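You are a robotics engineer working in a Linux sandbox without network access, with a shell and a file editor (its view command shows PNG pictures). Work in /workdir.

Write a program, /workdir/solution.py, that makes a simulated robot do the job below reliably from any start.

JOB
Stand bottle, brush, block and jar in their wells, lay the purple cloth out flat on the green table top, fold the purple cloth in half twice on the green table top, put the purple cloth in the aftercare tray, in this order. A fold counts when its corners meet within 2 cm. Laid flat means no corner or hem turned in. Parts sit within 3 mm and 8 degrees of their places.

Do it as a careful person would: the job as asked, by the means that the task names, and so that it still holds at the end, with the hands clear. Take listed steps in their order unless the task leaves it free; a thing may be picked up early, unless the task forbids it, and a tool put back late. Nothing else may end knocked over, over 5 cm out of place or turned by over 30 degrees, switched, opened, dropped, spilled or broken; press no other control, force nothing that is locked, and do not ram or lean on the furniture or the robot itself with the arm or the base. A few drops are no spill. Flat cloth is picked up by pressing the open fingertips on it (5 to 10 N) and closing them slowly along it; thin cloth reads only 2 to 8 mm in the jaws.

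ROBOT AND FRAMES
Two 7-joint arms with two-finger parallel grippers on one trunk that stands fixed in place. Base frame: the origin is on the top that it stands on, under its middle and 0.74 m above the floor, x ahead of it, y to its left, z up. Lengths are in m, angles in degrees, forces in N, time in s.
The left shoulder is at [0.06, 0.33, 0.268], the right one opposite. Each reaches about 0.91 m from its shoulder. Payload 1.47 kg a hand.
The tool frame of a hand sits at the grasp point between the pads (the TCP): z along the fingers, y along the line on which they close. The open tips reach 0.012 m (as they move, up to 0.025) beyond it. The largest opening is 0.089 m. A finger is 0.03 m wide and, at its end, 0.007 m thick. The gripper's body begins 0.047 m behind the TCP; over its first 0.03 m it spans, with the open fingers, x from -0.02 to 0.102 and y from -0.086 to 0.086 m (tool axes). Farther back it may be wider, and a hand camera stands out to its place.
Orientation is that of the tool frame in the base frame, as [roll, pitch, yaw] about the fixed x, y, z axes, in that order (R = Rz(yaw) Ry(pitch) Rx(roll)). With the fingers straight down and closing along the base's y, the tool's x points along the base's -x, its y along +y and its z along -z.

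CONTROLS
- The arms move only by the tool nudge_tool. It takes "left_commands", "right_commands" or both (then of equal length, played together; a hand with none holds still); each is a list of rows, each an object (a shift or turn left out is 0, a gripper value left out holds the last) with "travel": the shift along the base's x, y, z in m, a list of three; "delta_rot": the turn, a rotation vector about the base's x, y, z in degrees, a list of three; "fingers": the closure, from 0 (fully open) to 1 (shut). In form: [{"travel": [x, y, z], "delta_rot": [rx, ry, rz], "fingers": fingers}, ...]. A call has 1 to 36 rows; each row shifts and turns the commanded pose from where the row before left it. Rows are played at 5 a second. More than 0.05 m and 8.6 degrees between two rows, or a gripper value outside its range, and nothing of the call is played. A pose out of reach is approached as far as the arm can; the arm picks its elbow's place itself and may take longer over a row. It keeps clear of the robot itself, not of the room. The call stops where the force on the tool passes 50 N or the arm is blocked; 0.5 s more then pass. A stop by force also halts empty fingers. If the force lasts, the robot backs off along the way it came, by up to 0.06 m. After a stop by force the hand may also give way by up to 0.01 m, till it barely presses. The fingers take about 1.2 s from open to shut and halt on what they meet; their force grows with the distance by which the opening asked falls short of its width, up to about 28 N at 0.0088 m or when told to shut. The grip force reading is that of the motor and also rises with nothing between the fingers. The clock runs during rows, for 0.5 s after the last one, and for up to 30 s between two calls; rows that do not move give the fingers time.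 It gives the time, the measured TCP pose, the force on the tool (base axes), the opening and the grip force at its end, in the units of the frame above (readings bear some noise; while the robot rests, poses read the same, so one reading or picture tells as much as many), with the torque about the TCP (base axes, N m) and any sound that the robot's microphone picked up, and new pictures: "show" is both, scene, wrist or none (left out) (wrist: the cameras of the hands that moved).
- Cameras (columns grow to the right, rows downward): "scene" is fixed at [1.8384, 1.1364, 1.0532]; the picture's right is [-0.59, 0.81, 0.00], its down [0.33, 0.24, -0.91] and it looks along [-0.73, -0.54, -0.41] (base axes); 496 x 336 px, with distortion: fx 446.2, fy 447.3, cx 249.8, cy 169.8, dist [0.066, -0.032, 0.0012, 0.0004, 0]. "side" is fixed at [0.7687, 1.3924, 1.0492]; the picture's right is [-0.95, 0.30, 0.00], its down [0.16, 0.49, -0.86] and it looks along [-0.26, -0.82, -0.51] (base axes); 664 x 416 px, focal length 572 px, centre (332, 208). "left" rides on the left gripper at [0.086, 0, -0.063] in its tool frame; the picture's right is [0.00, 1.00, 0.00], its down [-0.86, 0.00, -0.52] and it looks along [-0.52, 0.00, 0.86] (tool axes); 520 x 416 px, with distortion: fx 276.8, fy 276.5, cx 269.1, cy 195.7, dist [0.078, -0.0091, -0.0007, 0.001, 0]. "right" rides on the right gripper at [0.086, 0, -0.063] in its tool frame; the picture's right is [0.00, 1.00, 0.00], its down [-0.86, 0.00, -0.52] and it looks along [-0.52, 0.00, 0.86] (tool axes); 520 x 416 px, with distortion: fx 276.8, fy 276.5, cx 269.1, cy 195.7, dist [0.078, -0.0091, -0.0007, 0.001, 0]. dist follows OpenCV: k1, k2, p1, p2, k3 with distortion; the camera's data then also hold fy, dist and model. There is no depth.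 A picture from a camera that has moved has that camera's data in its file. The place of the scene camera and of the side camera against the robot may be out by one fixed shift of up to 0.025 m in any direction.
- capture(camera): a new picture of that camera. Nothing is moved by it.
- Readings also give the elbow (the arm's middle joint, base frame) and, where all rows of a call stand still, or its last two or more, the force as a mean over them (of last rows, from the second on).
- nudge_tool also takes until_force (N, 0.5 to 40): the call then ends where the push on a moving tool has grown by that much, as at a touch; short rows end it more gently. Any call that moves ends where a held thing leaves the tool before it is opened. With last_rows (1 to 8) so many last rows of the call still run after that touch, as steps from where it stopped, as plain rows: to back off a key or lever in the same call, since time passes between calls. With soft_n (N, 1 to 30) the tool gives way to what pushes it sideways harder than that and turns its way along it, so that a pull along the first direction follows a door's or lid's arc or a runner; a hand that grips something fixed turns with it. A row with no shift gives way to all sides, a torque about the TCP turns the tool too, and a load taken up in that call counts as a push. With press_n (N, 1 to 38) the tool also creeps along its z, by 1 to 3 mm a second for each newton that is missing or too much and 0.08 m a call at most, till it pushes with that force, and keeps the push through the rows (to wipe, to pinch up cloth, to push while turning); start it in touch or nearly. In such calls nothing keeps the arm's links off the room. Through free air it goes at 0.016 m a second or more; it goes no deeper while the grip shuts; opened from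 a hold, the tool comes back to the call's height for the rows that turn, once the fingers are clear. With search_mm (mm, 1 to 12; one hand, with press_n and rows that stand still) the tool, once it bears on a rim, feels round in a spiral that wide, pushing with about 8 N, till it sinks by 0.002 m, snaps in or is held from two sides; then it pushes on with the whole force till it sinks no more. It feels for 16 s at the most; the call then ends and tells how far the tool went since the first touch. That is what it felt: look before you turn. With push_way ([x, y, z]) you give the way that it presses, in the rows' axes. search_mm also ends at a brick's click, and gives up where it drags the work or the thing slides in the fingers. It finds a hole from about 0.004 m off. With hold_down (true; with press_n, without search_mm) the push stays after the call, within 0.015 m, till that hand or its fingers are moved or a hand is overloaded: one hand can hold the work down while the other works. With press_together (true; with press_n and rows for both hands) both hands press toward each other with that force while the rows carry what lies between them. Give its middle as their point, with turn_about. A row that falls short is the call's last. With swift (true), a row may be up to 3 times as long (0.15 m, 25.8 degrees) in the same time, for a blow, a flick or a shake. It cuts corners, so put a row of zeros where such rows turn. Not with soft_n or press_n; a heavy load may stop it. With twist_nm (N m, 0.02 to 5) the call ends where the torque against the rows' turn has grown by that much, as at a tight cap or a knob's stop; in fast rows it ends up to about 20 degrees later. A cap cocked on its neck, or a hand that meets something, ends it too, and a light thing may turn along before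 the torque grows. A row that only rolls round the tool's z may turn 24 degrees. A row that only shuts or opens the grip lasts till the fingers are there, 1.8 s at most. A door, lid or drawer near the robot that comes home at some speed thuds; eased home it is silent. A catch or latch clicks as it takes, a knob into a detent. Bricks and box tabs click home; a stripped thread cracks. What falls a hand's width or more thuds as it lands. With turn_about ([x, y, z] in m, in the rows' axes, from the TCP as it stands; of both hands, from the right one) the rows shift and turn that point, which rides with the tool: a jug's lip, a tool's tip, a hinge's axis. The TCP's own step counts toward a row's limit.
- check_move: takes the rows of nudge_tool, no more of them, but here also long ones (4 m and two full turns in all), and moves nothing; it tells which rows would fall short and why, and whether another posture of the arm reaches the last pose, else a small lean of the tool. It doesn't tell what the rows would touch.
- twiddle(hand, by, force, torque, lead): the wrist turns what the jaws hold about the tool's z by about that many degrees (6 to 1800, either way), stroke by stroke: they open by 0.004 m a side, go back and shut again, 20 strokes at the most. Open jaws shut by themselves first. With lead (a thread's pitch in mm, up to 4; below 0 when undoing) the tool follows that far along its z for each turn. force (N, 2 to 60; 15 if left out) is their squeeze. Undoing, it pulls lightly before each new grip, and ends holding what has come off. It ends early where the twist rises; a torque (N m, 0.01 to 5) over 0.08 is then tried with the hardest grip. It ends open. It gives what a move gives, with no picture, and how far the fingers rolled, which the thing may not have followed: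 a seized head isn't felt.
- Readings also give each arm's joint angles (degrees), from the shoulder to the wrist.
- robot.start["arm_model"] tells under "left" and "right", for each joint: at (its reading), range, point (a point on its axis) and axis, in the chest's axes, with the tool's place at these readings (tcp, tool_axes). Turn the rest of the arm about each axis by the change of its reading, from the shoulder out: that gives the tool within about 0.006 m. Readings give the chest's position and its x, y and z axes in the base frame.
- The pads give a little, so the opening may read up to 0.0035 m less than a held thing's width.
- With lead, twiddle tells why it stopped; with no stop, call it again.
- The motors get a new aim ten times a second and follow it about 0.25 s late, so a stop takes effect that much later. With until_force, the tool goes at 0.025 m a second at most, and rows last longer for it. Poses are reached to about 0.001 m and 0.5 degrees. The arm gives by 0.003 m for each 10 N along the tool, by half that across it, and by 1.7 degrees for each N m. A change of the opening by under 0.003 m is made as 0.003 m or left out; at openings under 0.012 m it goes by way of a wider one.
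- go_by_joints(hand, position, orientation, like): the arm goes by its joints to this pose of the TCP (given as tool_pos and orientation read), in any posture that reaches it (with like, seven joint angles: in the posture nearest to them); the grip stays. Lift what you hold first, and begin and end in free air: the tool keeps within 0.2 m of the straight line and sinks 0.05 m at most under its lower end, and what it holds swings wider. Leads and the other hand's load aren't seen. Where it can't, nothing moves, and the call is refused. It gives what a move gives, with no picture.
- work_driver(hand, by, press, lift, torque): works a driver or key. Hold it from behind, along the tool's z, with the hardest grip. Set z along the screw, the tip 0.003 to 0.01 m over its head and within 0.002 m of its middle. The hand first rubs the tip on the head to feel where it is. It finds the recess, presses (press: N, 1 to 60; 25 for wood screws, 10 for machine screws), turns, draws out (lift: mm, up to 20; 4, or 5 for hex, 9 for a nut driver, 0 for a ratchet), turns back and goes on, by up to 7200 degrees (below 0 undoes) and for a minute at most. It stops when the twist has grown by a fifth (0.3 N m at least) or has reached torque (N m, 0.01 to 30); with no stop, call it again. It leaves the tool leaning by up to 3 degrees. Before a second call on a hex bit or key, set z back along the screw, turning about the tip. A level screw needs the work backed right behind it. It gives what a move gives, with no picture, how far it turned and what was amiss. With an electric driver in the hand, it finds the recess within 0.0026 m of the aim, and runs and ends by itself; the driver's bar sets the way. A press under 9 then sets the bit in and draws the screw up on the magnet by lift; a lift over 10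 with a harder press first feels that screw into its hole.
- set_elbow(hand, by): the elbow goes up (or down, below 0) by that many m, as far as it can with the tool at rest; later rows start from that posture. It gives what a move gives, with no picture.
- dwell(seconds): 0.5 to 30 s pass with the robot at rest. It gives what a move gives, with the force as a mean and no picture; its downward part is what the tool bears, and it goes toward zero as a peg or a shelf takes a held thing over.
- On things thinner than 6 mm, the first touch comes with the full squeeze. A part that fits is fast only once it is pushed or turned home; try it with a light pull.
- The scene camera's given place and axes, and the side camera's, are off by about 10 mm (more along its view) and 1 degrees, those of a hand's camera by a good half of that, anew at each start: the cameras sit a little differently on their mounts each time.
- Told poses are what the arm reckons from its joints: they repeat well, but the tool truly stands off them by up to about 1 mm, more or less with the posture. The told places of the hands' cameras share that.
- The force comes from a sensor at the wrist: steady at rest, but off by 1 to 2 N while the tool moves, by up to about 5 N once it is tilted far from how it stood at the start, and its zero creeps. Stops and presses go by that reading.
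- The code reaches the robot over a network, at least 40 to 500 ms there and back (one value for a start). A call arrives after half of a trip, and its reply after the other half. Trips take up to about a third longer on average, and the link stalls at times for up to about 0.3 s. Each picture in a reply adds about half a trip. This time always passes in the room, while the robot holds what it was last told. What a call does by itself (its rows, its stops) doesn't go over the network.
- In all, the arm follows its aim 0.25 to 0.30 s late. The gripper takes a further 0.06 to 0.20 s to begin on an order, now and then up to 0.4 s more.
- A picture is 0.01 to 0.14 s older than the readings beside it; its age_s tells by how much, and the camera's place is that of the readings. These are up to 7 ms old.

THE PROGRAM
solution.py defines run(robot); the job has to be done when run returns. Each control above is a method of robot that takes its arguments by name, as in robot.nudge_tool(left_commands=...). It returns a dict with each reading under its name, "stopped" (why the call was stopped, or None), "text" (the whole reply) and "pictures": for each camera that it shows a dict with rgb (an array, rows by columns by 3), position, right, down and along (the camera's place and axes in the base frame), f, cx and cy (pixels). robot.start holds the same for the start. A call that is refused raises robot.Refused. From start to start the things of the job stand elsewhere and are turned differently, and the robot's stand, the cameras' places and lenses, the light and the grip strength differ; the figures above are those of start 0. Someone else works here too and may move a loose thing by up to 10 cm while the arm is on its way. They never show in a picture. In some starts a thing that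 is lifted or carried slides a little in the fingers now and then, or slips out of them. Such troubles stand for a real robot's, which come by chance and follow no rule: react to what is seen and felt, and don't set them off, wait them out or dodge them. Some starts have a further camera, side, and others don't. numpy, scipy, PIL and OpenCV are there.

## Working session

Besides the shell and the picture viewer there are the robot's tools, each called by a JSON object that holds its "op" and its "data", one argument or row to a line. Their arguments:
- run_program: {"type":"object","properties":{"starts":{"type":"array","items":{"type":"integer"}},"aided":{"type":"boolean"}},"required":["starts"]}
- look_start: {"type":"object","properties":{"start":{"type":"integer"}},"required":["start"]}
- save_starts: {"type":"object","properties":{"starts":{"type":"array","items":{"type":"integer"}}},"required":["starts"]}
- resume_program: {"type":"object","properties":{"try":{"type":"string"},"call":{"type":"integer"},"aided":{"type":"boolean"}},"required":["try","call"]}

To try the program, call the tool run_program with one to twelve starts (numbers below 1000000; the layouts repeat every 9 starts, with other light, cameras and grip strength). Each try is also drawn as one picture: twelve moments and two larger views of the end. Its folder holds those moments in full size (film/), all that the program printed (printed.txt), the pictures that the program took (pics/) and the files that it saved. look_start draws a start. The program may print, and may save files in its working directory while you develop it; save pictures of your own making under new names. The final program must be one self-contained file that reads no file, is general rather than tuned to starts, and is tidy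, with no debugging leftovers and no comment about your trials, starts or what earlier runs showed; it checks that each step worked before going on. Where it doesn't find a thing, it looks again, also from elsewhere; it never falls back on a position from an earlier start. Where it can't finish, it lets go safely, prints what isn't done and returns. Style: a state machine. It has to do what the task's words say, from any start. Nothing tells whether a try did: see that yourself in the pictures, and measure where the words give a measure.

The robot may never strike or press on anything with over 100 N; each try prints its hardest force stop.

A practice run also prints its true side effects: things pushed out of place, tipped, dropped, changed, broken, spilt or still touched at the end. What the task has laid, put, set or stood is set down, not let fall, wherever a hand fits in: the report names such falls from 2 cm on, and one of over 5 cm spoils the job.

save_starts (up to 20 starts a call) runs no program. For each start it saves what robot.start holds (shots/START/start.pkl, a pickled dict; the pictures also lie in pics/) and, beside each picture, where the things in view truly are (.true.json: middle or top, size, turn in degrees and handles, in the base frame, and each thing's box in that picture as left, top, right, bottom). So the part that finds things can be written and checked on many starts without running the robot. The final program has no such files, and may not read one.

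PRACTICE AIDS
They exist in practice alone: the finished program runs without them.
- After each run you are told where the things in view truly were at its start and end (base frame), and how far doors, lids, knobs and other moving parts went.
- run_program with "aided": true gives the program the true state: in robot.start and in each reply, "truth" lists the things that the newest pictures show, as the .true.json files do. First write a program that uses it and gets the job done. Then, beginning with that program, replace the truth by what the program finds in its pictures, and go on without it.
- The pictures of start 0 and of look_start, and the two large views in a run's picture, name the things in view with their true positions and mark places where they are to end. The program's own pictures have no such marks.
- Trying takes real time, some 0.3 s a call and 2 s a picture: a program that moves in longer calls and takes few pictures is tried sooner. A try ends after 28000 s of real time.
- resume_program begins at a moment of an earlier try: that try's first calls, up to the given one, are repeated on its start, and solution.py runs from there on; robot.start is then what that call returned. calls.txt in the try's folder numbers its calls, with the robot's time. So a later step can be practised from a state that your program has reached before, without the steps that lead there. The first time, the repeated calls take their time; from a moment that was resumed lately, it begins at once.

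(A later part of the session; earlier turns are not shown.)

View /workdir/tmp/m.png

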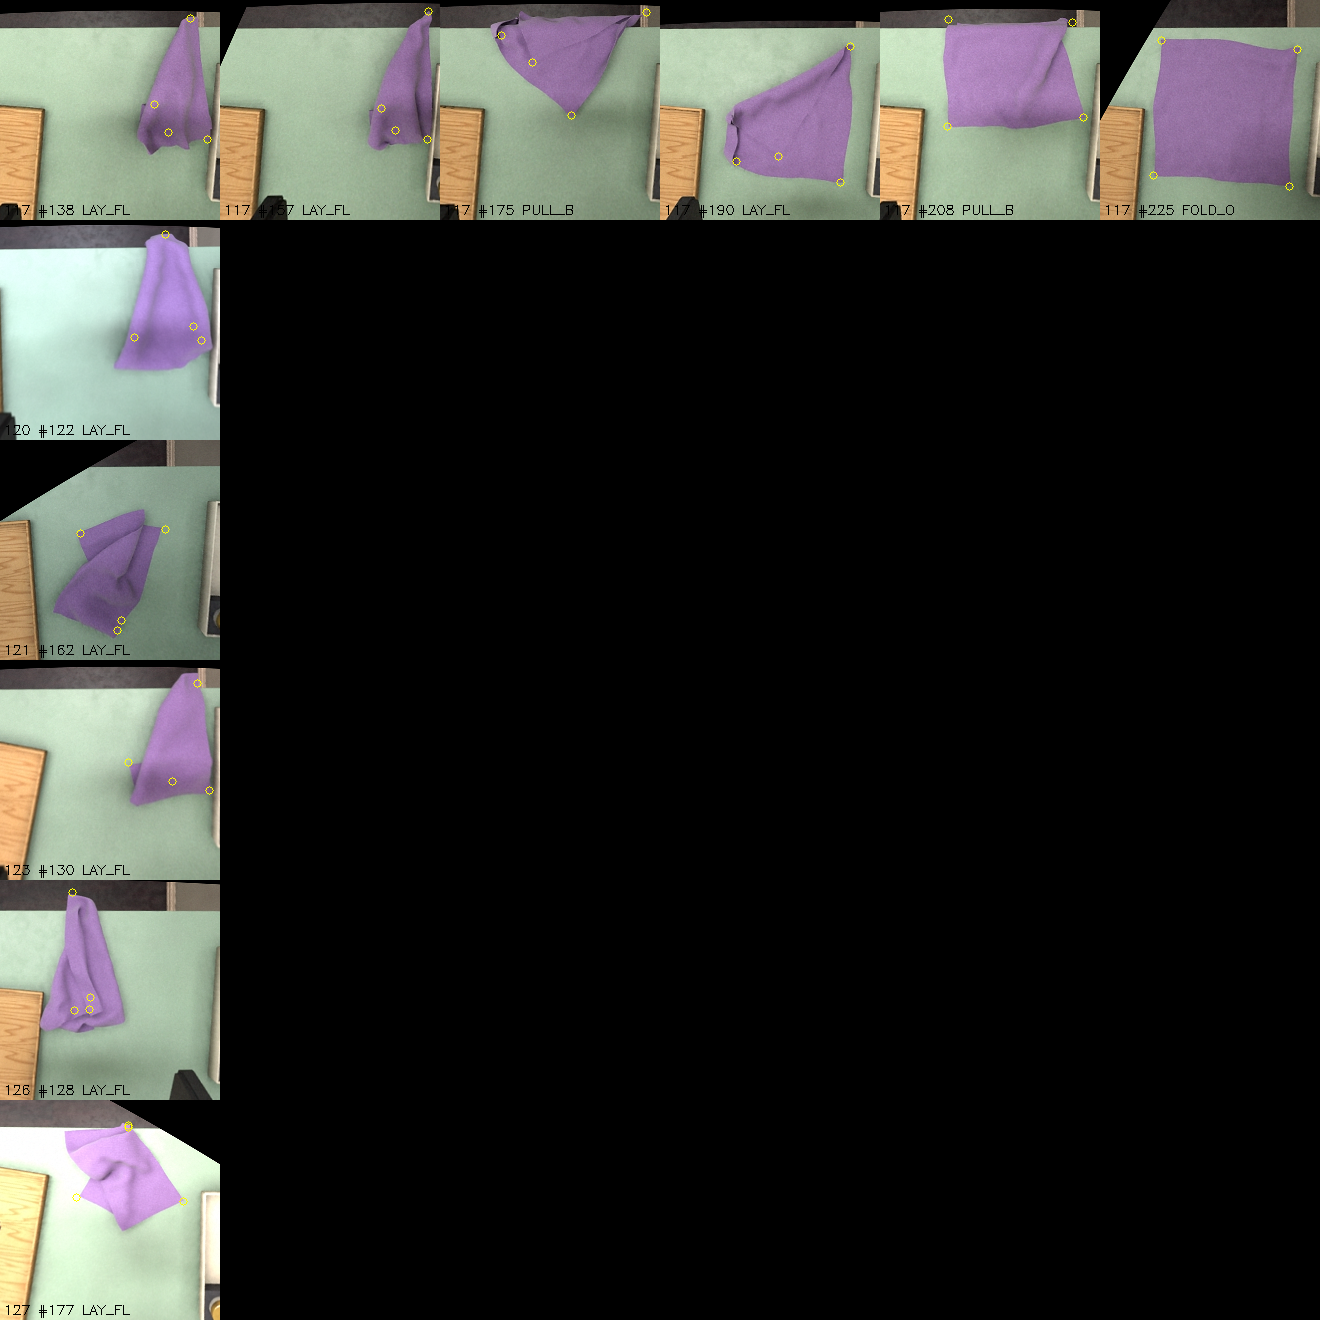

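```bash
cd /workdir && wc -l src/*.py && cat src/a_head.py src/c_rig.py
```

```text
   137 src/a_head.py
   205 src/b_arm.py
   345 src/c_rig.py
   129 src/d_view.py
   232 src/e_shapes.py
   231 src/f_things.py
   181 src/g_plan.py
   127 src/h_cloth.py
   207 src/i_fold.py
   134 src/l_scene.py
   454 src/m_job.py
  2382 total
"""Stand four parts in their wells, lay the cloth flat, fold it twice and put it in the tray.

The job is a state machine (class Job).  Every state looks with the hand cameras,
acts, and names the next state; a step is left only after a picture has confirmed it.
Lengths are in metres, angles in degrees, positions in the robot's base frame.
"""
import collections
import copy
import enum
import itertools
from dataclasses import dataclass, field, replace

import cv2
import numpy as np
from scipy import ndimage, optimize
from scipy.spatial.transform import Rotation

UP = np.array([0.0, 0.0, 1.0])
HANDS = ("left", "right")

# The fixed room.
TABLE_X = (-0.17, 0.54)
TABLE_Y = (-0.52, 0.375)
BACK_WALL_X = -0.185
SIDE_WALL_Y = -0.53
MAST_RADIUS = 0.07
COLUMN_RADIUS = 0.048

# The gripper.
MAX_OPENING = 0.0888
TIP = 0.0255


class Trouble(Exception):
    """A step did not go as planned; the state machine decides what follows."""


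class OutOfReach(Trouble):
    """The hands cannot get at the thing as it lies."""


# ---------------------------------------------------------------- geometry

def turn(axis, degrees):
    return Rotation.from_rotvec(np.asarray(axis, float) * degrees, degrees=True).as_matrix()


def heading(degrees):
    return np.array([np.cos(np.radians(degrees)), np.sin(np.radians(degrees)), 0.0])


def bearing(vector):
    return float(np.degrees(np.arctan2(vector[1], vector[0])))


def wrap(degrees, period=360.0):
    return (degrees + period / 2) % period - period / 2


def unit(vector):
    return vector / np.maximum(np.linalg.norm(vector, axis=-1, keepdims=True), 1e-12)


def rating(entry):
    return entry[0]


def at_height(point, z):
    return np.array([point[0], point[1], z], float)


def hand_axes(yaw, tilt=0.0):
    """Fingers down.  The camera faces along `yaw`; `tilt` leans the wrist the same way."""
    return turn(UP, yaw) @ turn((0, 1, 0), tilt) @ np.diag([-1.0, 1.0, -1.0])


@dataclass(frozen=True, eq=False)
class Pose:
    p: np.ndarray
    R: np.ndarray

    def shifted(self, by):
        return Pose(self.p + by, self.R)

    def raised(self, dz):
        return self.shifted(dz * UP)

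    def nudged(self, by):
        """Shifted by by[:3] and turned by by[3:], both in its own axes."""
        return self @ Pose(by[:3], turn(by[3:], 1))

    def apply(self, points):
        return np.asarray(points) @ self.R.T + self.p

    def local(self, points):
        return (np.asarray(points) - self.p) @ self.R

    def __matmul__(self, other):
        return Pose(self.apply(other.p), self.R @ other.R)

    def inverse(self):
        return Pose(-self.p @ self.R, self.R.T)

    def turn_to(self, other):
        return Rotation.from_matrix(other.R @ self.R.T).as_rotvec(degrees=True)

    def toward(self, other, share):
        return Pose(self.p + share * (other.p - self.p), turn(self.turn_to(other), share) @ self.R)


def sample_path(poses, step=0.02, step_turn=6.0):
    """The poses after the first on a polyline, at most a step apart."""
    samples = []
    for a, b in zip(poses, poses[1:]):
        size = max(np.linalg.norm(b.p - a.p) / step, np.linalg.norm(a.turn_to(b)) / step_turn)
        count = max(1, int(np.ceil(size)))
        samples += [a.toward(b, (k + 1) / count) for k in range(count)]
    return samples


@dataclass(frozen=True, eq=False)
class Box:
    """An obstacle: a box with rounded upright edges, standing on the origin of its pose."""
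    pose: Pose
    size: tuple
    rounding: float = 0.0

    def distance(self, points):
        half = np.array(self.size) / 2
        over = np.abs(self.pose.local(points) - half[2] * UP) - half
        flat = over[..., :2] + self.rounding
        side = (np.linalg.norm(np.maximum(flat, 0), axis=-1) + np.minimum(flat.max(-1), 0)
                - self.rounding)
        both = np.stack([side, over[..., 2]], -1)
        return np.linalg.norm(np.maximum(both, 0), axis=-1) + np.minimum(both.max(-1), 0)


# ---------------------------------------------------------------- driving the robot

class Rig:
    """The robot with its commanded poses, and moves that are checked before they are made."""

    SAFE_MARGIN = 0.02
    HIGH = 0.17

    def __init__(self, robot):
        self.robot = robot
        self.reading = robot.start
        chest = Pose(np.array(robot.start["chest position"], float),
                     np.array(robot.start["chest axes"], float).T)
        self.arms = {h: Arm(robot.start["arm_model"][h], chest) for h in HANDS}
        self.aim = {h: self.pose(h) for h in HANDS}
        self.pressed = dict.fromkeys(HANDS, False)
        self.asked = dict.fromkeys(HANDS, MAX_OPENING)
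        self.chance = np.random.default_rng(0)
        self.cameras = {h: Camera(robot.start["pictures"][h], self.pose(h)) for h in HANDS}

    def pose(self, hand):
        axes = Rotation.from_euler("xyz", self.reading[hand + "_orientation"], degrees=True)
        return Pose(np.array(self.reading[hand + "_tool_pos"], float), axes.as_matrix())

    def joints(self, hand):
        return np.array([self.reading[hand + "_joint angles"]], float)

    def opening(self, hand):
        return float(self.reading[hand + "_grip_width"])

    def holds(self, hand):
        return self.opening(hand) > self.asked[hand] + 0.001

    def force(self, hand):
        return np.array(self.reading[hand + "_force"], float)

    def other_balls(self, hand):
        other = HANDS[1 - HANDS.index(hand)]
        return self.arms[other].balls(self.joints(other))[0]

    def look(self, hand):
        picture = self.robot.capture(camera=hand)["pictures"][hand]
        return View(picture, self.cameras[hand], self.pose(hand), self.opening(hand))

    def play(self, rows, **options):
        """Play rows, given for each hand; return why the robot stopped early, if it did."""
        length = max(map(len, rows.values()))
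        for first in range(0, length, 36):
            chunk = {h: (r + [{}] * length)[first:min(first + 36, length)] for h, r in rows.items()}
            self.reading = self.robot.nudge_tool(
                **{h + "_commands": r for h, r in chunk.items()}, **options)
            for hand, played in chunk.items():
                aim = self.aim[hand]
                for row in played:
                    aim = Pose(aim.p + row.get("travel", 0), turn(row.get("delta_rot", 0 * UP), 1) @ aim.R)
                    if "fingers" in row:
                        self.asked[hand] = (1 - row["fingers"]) * MAX_OPENING
                now = self.pose(hand)
                astray = np.linalg.norm(aim.p - now.p) > 0.008 or np.linalg.norm(aim.turn_to(now)) > 3
                pressing = bool(self.reading["stopped"]) or "press_n" in options
                self.aim[hand] = now if pressing or astray or self.pressed[hand] else aim
                self.pressed[hand] = pressing
            if self.reading["stopped"]:
                return self.reading["stopped"]
        return None

    def rows(self, paths, speed):
        """Rows that take the hands through their waypoints in step, easing in and out."""
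        paths = {h: [self.aim[h]] + list(path) for h, path in paths.items()}
        legs = len(next(iter(paths.values()))) - 1
        rows = {h: [] for h in paths}
        for leg in range(legs):
            shifts = {h: path[leg + 1].p - path[leg].p for h, path in paths.items()}
            turns = {h: path[leg].turn_to(path[leg + 1]) for h, path in paths.items()}
            size = max(max(np.linalg.norm(shifts[h]) / (speed / 5), np.linalg.norm(turns[h]) / 8)
                       for h in paths)
            shares = [1.0] * max(1, int(np.ceil(size)))
            if size > 1 and leg == 0:
                shares = [0.4] + shares
            if size > 1 and leg == legs - 1:
                shares = shares + [0.4]
            for share in np.array(shares) / sum(shares):
                for h in paths:
                    rows[h].append({"travel": (shifts[h] * share).tolist(),
                                    "delta_rot": (turns[h] * share).tolist()})
        return rows

    def move(self, paths, speed=0.2, openings=None, rest=0, **options):
        """Move along waypoints; a stop that was not asked for is Trouble."""
        rows = self.rows(paths, speed)
        for hand, opening in (openings or {}).items():
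            rows[hand][0]["fingers"] = closure(opening)
        stop = self.play({h: r + [{}] * rest for h, r in rows.items()}, **options)
        if stop and "until_force" not in options:
            raise Trouble(stop)
        if not stop and any(np.linalg.norm(self.pose(h).p - path[-1].p) > 0.012 for h, path in paths.items()):
            raise Trouble("the arm fell short")
        return stop

    def withdraw(self, shifts, speed=0.08):
        """Take hands that have let go away; they may be stopped once, for having lost touch."""
        paths = {hand: [self.aim[hand].shifted(shift)] for hand, shift in shifts.items()}
        if self.play(self.rows(paths, speed)):
            self.move(paths, speed)

    def grip(self, openings, steps=1, rest=2, **options):
        """Bring the fingers to these openings, in even steps."""
        rows = {h: [{"fingers": closure(w)} for w in np.linspace(self.opening(h), goal, steps + 1)[1:]]
                + [{}] * rest for h, goal in openings.items()}
        return self.play(rows, **options)

    def margin_along(self, hand, q, poses):
        """For each starting posture, the arm's least margin along the poses."""
        arm = self.arms[hand]
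        path, held = arm.follow(q, sample_path(poses))
        return np.where(held, arm.margin(path, self.other_balls(hand)).min(1), -1.0)

    def best_posture(self, hand, poses):
        """The posture at the first pose from which the others are best followed, and its margin."""
        arm, now = self.arms[hand], self.joints(hand)
        continued, held = arm.follow(now, sample_path([self.aim[hand], poses[0]]))
        q = np.vstack([continued[held, -1], arm.postures(poses[0])])
        if not len(q):
            return None, -1.0
        margins = self.margin_along(hand, q, poses)
        merit = np.minimum(margins, 1.5 * self.SAFE_MARGIN) - 2e-5 * np.linalg.norm(q - now, axis=1)
        merit[:held.sum()] += 0.01 * (margins[:held.sum()] > 0.015)
        return q[merit.argmax()], float(margins[merit.argmax()])

    def best_pair(self, paths):
        """Postures at the paths' starts that let both arms follow them in step, and their margin."""
        counts = np.max([[len(sample_path([a, b])) for a, b in zip(p, p[1:])] for p in paths.values()], 0)
        choices = {}
        for hand, poses in paths.items():
            arm, now = self.arms[hand], self.joints(hand)
            continued, held = arm.follow(now, sample_path([self.aim[hand], poses[0]]))
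            q = np.vstack([continued[held, -1], arm.postures(poses[0])])
            if not len(q):
                return None, -1.0
            steps = [a.toward(b, (k + 1) / n) for a, b, n in zip(poses, poses[1:], counts) for k in range(n)]
            path, held = arm.follow(q, steps)
            margins = np.where(held, arm.margin(path).min(1), -1.0)
            effort = 2e-5 * np.linalg.norm(q - now, axis=1)
            order = np.argsort(effort - np.minimum(margins, 1.5 * self.SAFE_MARGIN))[:12]
            choices[hand] = [(q[i], margins[i], effort[i], arm.balls(path[i])) for i in order]
        rated = []
        for left, right in itertools.product(choices["left"], choices["right"]):
            apart = np.linalg.norm(left[3][:, :, None] - right[3][:, None], axis=-1)
            margin = min(left[1], right[1], (apart - Arm.RADII[:, None] - Arm.RADII).min())
            merit = min(margin, 1.5 * self.SAFE_MARGIN) - left[2] - right[2]
            rated.append((merit, {"left": left[0], "right": right[0]}, margin))
        return max(rated, key=rating)[1:]

    def travel(self, hand, goal, then=(), opening=None, obstacles=(), posture=None, strict=False):
        """Take an empty hand through free air to a pose from which `then` can be followed.

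        `posture` is the one to change to if the present one won't do; with `strict`, no other will.
        """
        start = self.aim[hand]
        width = max(self.opening(hand), opening or 0)
        high = [start.raised(max(0, self.HIGH - start.p[2])), goal.raised(max(0, self.HIGH - goal.p[2]))]
        openings = None if opening is None else {hand: opening}
        if posture is None:
            posture, margin = self.best_posture(hand, [high[1], goal, *then])
        else:
            margin = self.margin_along(hand, posture[None], [high[1], goal, *then])[0]
        if margin < 0:
            raise Trouble(f"the {hand} arm has no clear posture there")
        here = self.arms[hand].margin(self.joints(hand), self.other_balls(hand))[0]
        needed = min(self.SAFE_MARGIN, margin - 0.003, here - 0.003)
        room = min(0.015, hand_clearance([start, goal], width, obstacles) - 0.002)
        halfway = high[0].toward(high[1], 0.5)
        other_way = Pose(halfway.p, turn(UP, 180) @ halfway.R)
        for route in ([goal], high + [goal], [high[0], other_way, high[1], goal]):
            reached = self.arms[hand].follow(self.joints(hand), sample_path([start, *route]))[0][0, -1]
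            if strict and np.abs(reached - posture).max() > 8:
                continue
            if (hand_clearance(sample_path([start, *route]), width, obstacles) > room
                    and self.margin_along(hand, self.joints(hand), [start, *route, *then])[0] > needed):
                return self.move({hand: route}, openings=openings, rest=1)
        self.rise(hand)
        self.swing(hand, high[1], posture)
        return self.move({hand: [goal]}, openings=openings, rest=1)

    def rise(self, hand):
        """Lift the hand above everything on the table, as far as the arm keeps clear; it may lean a little."""
        start, now = self.aim[hand], self.joints(hand)
        needed = min(0.003, self.margin_along(hand, now, [start, start])[0] - 0.002)
        for height, lean in itertools.product(np.arange(self.HIGH - start.p[2], 0.009, -0.02), (0, 6, -6, 12, -12)):
            leaning = Pose(start.p, turn(start.R[:, 1], lean) @ start.R)
            path = [leaning.raised(0.004), leaning.raised(height)]
            if self.margin_along(hand, now, [start, *path])[0] > needed and self.in_reach({hand: path}, 0.12):
                return self.move({hand: path}, 0.12)
        return None

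    def in_reach(self, paths, speed):
        """Whether the controller itself expects to follow these waypoints."""
        rows = self.rows(paths, speed)
        return "fall short" not in self.robot.check_move(**{h + "_commands": r for h, r in rows.items()})["text"]

    def let_go(self):
        """Lower what the hands hold till it rests, open them, and lift them clear."""
        holding = [hand for hand in HANDS if self.holds(hand)]
        if holding:
            depth = max(0.0, min(self.aim[hand].p[2] for hand in holding) - TIP)
            self.play(self.rows({hand: [self.aim[hand].raised(-depth)] for hand in holding}, 0.025), until_force=3)
            self.grip({hand: self.opening(hand) + 0.016 for hand in holding}, steps=3)
        low = [hand for hand in HANDS if self.aim[hand].p[2] < TIP + 0.01]
        if low:
            self.withdraw(dict.fromkeys(low, 0.015 * UP))
        for hand in HANDS:
            self.rise(hand)

    def choose_pair(self, choices, opening, obstacles):
        """The first pair of paths that suits the arms well, else the best that will do, and their postures."""
        best = (0.008, None, None)
        for paths in choices:
            if all(hand_clearance(sample_path(path), opening, obstacles) > 0.001 for path in paths.values()):
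                postures, margin = self.best_pair(paths)
                best = max(best, (margin, paths, postures), key=rating)
                if margin > self.SAFE_MARGIN:
                    break
        print('pair', best[0])
        return best[1:]

    def bring_both(self, opening, obstacles, plans):
        """Take both hands to the start of a pair of paths from the first plan that offers one, and return it."""
        for choices in plans:
            paths, postures = self.choose_pair(choices, opening, obstacles)
            if paths:
                for hand in ("right", "left"):
                    self.travel(hand, paths[hand][0], (), opening, obstacles, postures[hand], strict=True)
                return paths
        raise OutOfReach("the arms cannot take this together")

    def press(self, hands, force):
        """Set the fingertips down, one hand after the other, till they push with about that force."""
        unloaded = {hand: self.force(hand) for hand in hands}
        for hand in hands:
            if not self.move({hand: [self.aim[hand].raised(-0.04)]}, 0.025, until_force=0.7 * force):
                raise Trouble("there is nothing under the fingers")
        for _ in range(8):
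            self.play({hand: [{}] * 3 for hand in hands}, press_n=force, push_way=[0, 0, -1])
            if all((self.force(hand) - unloaded[hand])[2] > 0.65 * force for hand in hands):
                break

    def slide(self, goals, force=5):
        """Press the fingertips on the cloth, slide it along the table with them, and lift off."""
        self.press(list(goals), force)
        level = {hand: [Pose(at_height(goal.p, self.aim[hand].p[2]), goal.R)] for hand, goal in goals.items()}
        self.move(level, 0.04, rest=1, press_n=force, push_way=[0, 0, -1])
        self.withdraw(dict.fromkeys(goals, 0.05 * UP))

    def pinch(self, hands, drift=None, force=7):
        """Press the open fingertips on the cloth and shut them along it, while the hands drift."""
        self.press(hands, force)
        self.stroke(hands, 0.0, drift, 8, press_n=force, push_way=[0, 0, -1])
        self.move({hand: [self.aim[hand].raised(0.006)] for hand in hands}, 0.05)
        print('pinched', [self.opening(hand) for hand in hands])
        if min(map(self.opening, hands)) < 0.0013:
            raise Trouble("the fingers have not caught the cloth")

    def scoop(self, come, shut):
        """Rise with one finger under cloth that overhangs the table, and shut the other one down on it."""
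        self.move({hand: path[1:2] for hand, path in come.items()}, openings=dict.fromkeys(come, MAX_OPENING), rest=3)
        self.move({hand: path[2:4] for hand, path in come.items()}, 0.05, rest=1)
        self.move({hand: path[4:] for hand, path in come.items()}, 0.03, rest=1)
        rows = self.rows(shut, 0.1)
        for played in rows.values():
            for row, opening in zip(played, np.linspace(MAX_OPENING, 0, len(played) + 1)[1:]):
                row["fingers"] = closure(opening)
        self.play({hand: played + [{}] * 2 for hand, played in rows.items()})
        print('scooped', [self.opening(hand) for hand in come])
        if not all(map(self.holds, come)):
            self.stroke(come, MAX_OPENING, np.array([1.0, 0, 0]), 6)
            raise Trouble("the fingers have not caught the cloth's end")

    def carry(self, paths, speed=0.1, **options):
        """Move with cloth in the hands.  If one of them loses it, go on, so that the other sets it down."""
        for _ in HANDS:
            try:
                return self.move(paths, speed, rest=2, **options)
            except Trouble:
                if min(map(self.opening, paths)) > 0.001:
                    raise
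                misses = np.sum([[np.linalg.norm(pose.p - self.aim[hand].p) for pose in path]
                                 for hand, path in paths.items()], 0)
                paths = {hand: path[misses.argmin():] for hand, path in paths.items()}
        return self.move(paths, speed, rest=2, **options)

    def stroke(self, hands, opening, drift, steps, **options):
        """Open or shut by steps; with a drift, a unit vector, one finger of each hand stands still."""
        rows = {}
        for hand in hands:
            start = self.opening(hand)
            shift = 1e-5 * UP if drift is None else drift * abs(opening - start) / 2 / steps
            rows[hand] = [{"fingers": closure(w), "travel": shift.tolist()}
                          for w in np.linspace(start, opening, steps + 1)[1:]] + [{}]
        self.play(rows, **options)

    def look_at(self, hand, point, height, yaws=(180, 150, 210, 120, 240, 90, 270), tilts=(20, 5),
                obstacles=()):
        """Look down on a point, from the first of the yaws that the arm can take with ease."""
        poses = [self.cameras[hand].over(point, height, yaw, tilt) for yaw in yaws for tilt in tilts]
        poses = [pose for pose in poses if hand_clearance([pose], MAX_OPENING, obstacles) > 0.02]
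        now = self.joints(hand)
        for pose in poses:
            if self.margin_along(hand, now, [self.aim[hand].raised(0.01), pose])[0] > self.SAFE_MARGIN:
                break
        else:
            pose = max(poses, key=lambda p: min(self.best_posture(hand, [p, p])[1], self.SAFE_MARGIN))
        self.travel(hand, pose, opening=MAX_OPENING, obstacles=obstacles)
        if self.opening(hand) < MAX_OPENING - 0.002:
            self.grip({hand: MAX_OPENING})
        return self.look(hand)

    def swing(self, hand, goal, posture):
        """Change posture by the joints, along a route that keeps clear of everything."""
        arm = self.arms[hand]
        for attempt in range(5):
            now = self.joints(hand)[0]
            route = arm.route(now, posture, self.other_balls(hand), self.chance, attempt == 0)
            try:
                for q in [hop for a, b in zip([now, *route], route) for hop in arm.hops(a, b)][:-1]:
                    p, R = arm.forward(q[None])[:2]
                    self.by_joints(hand, Pose(p[0], R[0]), q)
                if route:
                    return self.by_joints(hand, goal, posture)
            except self.robot.Refused:
                continue
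        raise Trouble(f"the {hand} arm cannot change its posture")

    def by_joints(self, hand, goal, posture):
        angles = Rotation.from_matrix(goal.R).as_euler("xyz", degrees=True)
        self.reading = self.robot.go_by_joints(
            hand=hand, position=goal.p.tolist(), orientation=angles.tolist(), like=posture.tolist())
        self.aim[hand] = self.pose(hand)
        if self.reading["stopped"]:
            raise Trouble(self.reading["stopped"])


def closure(opening):
    return float(np.clip(1 - opening / MAX_OPENING, 0, 1))
```

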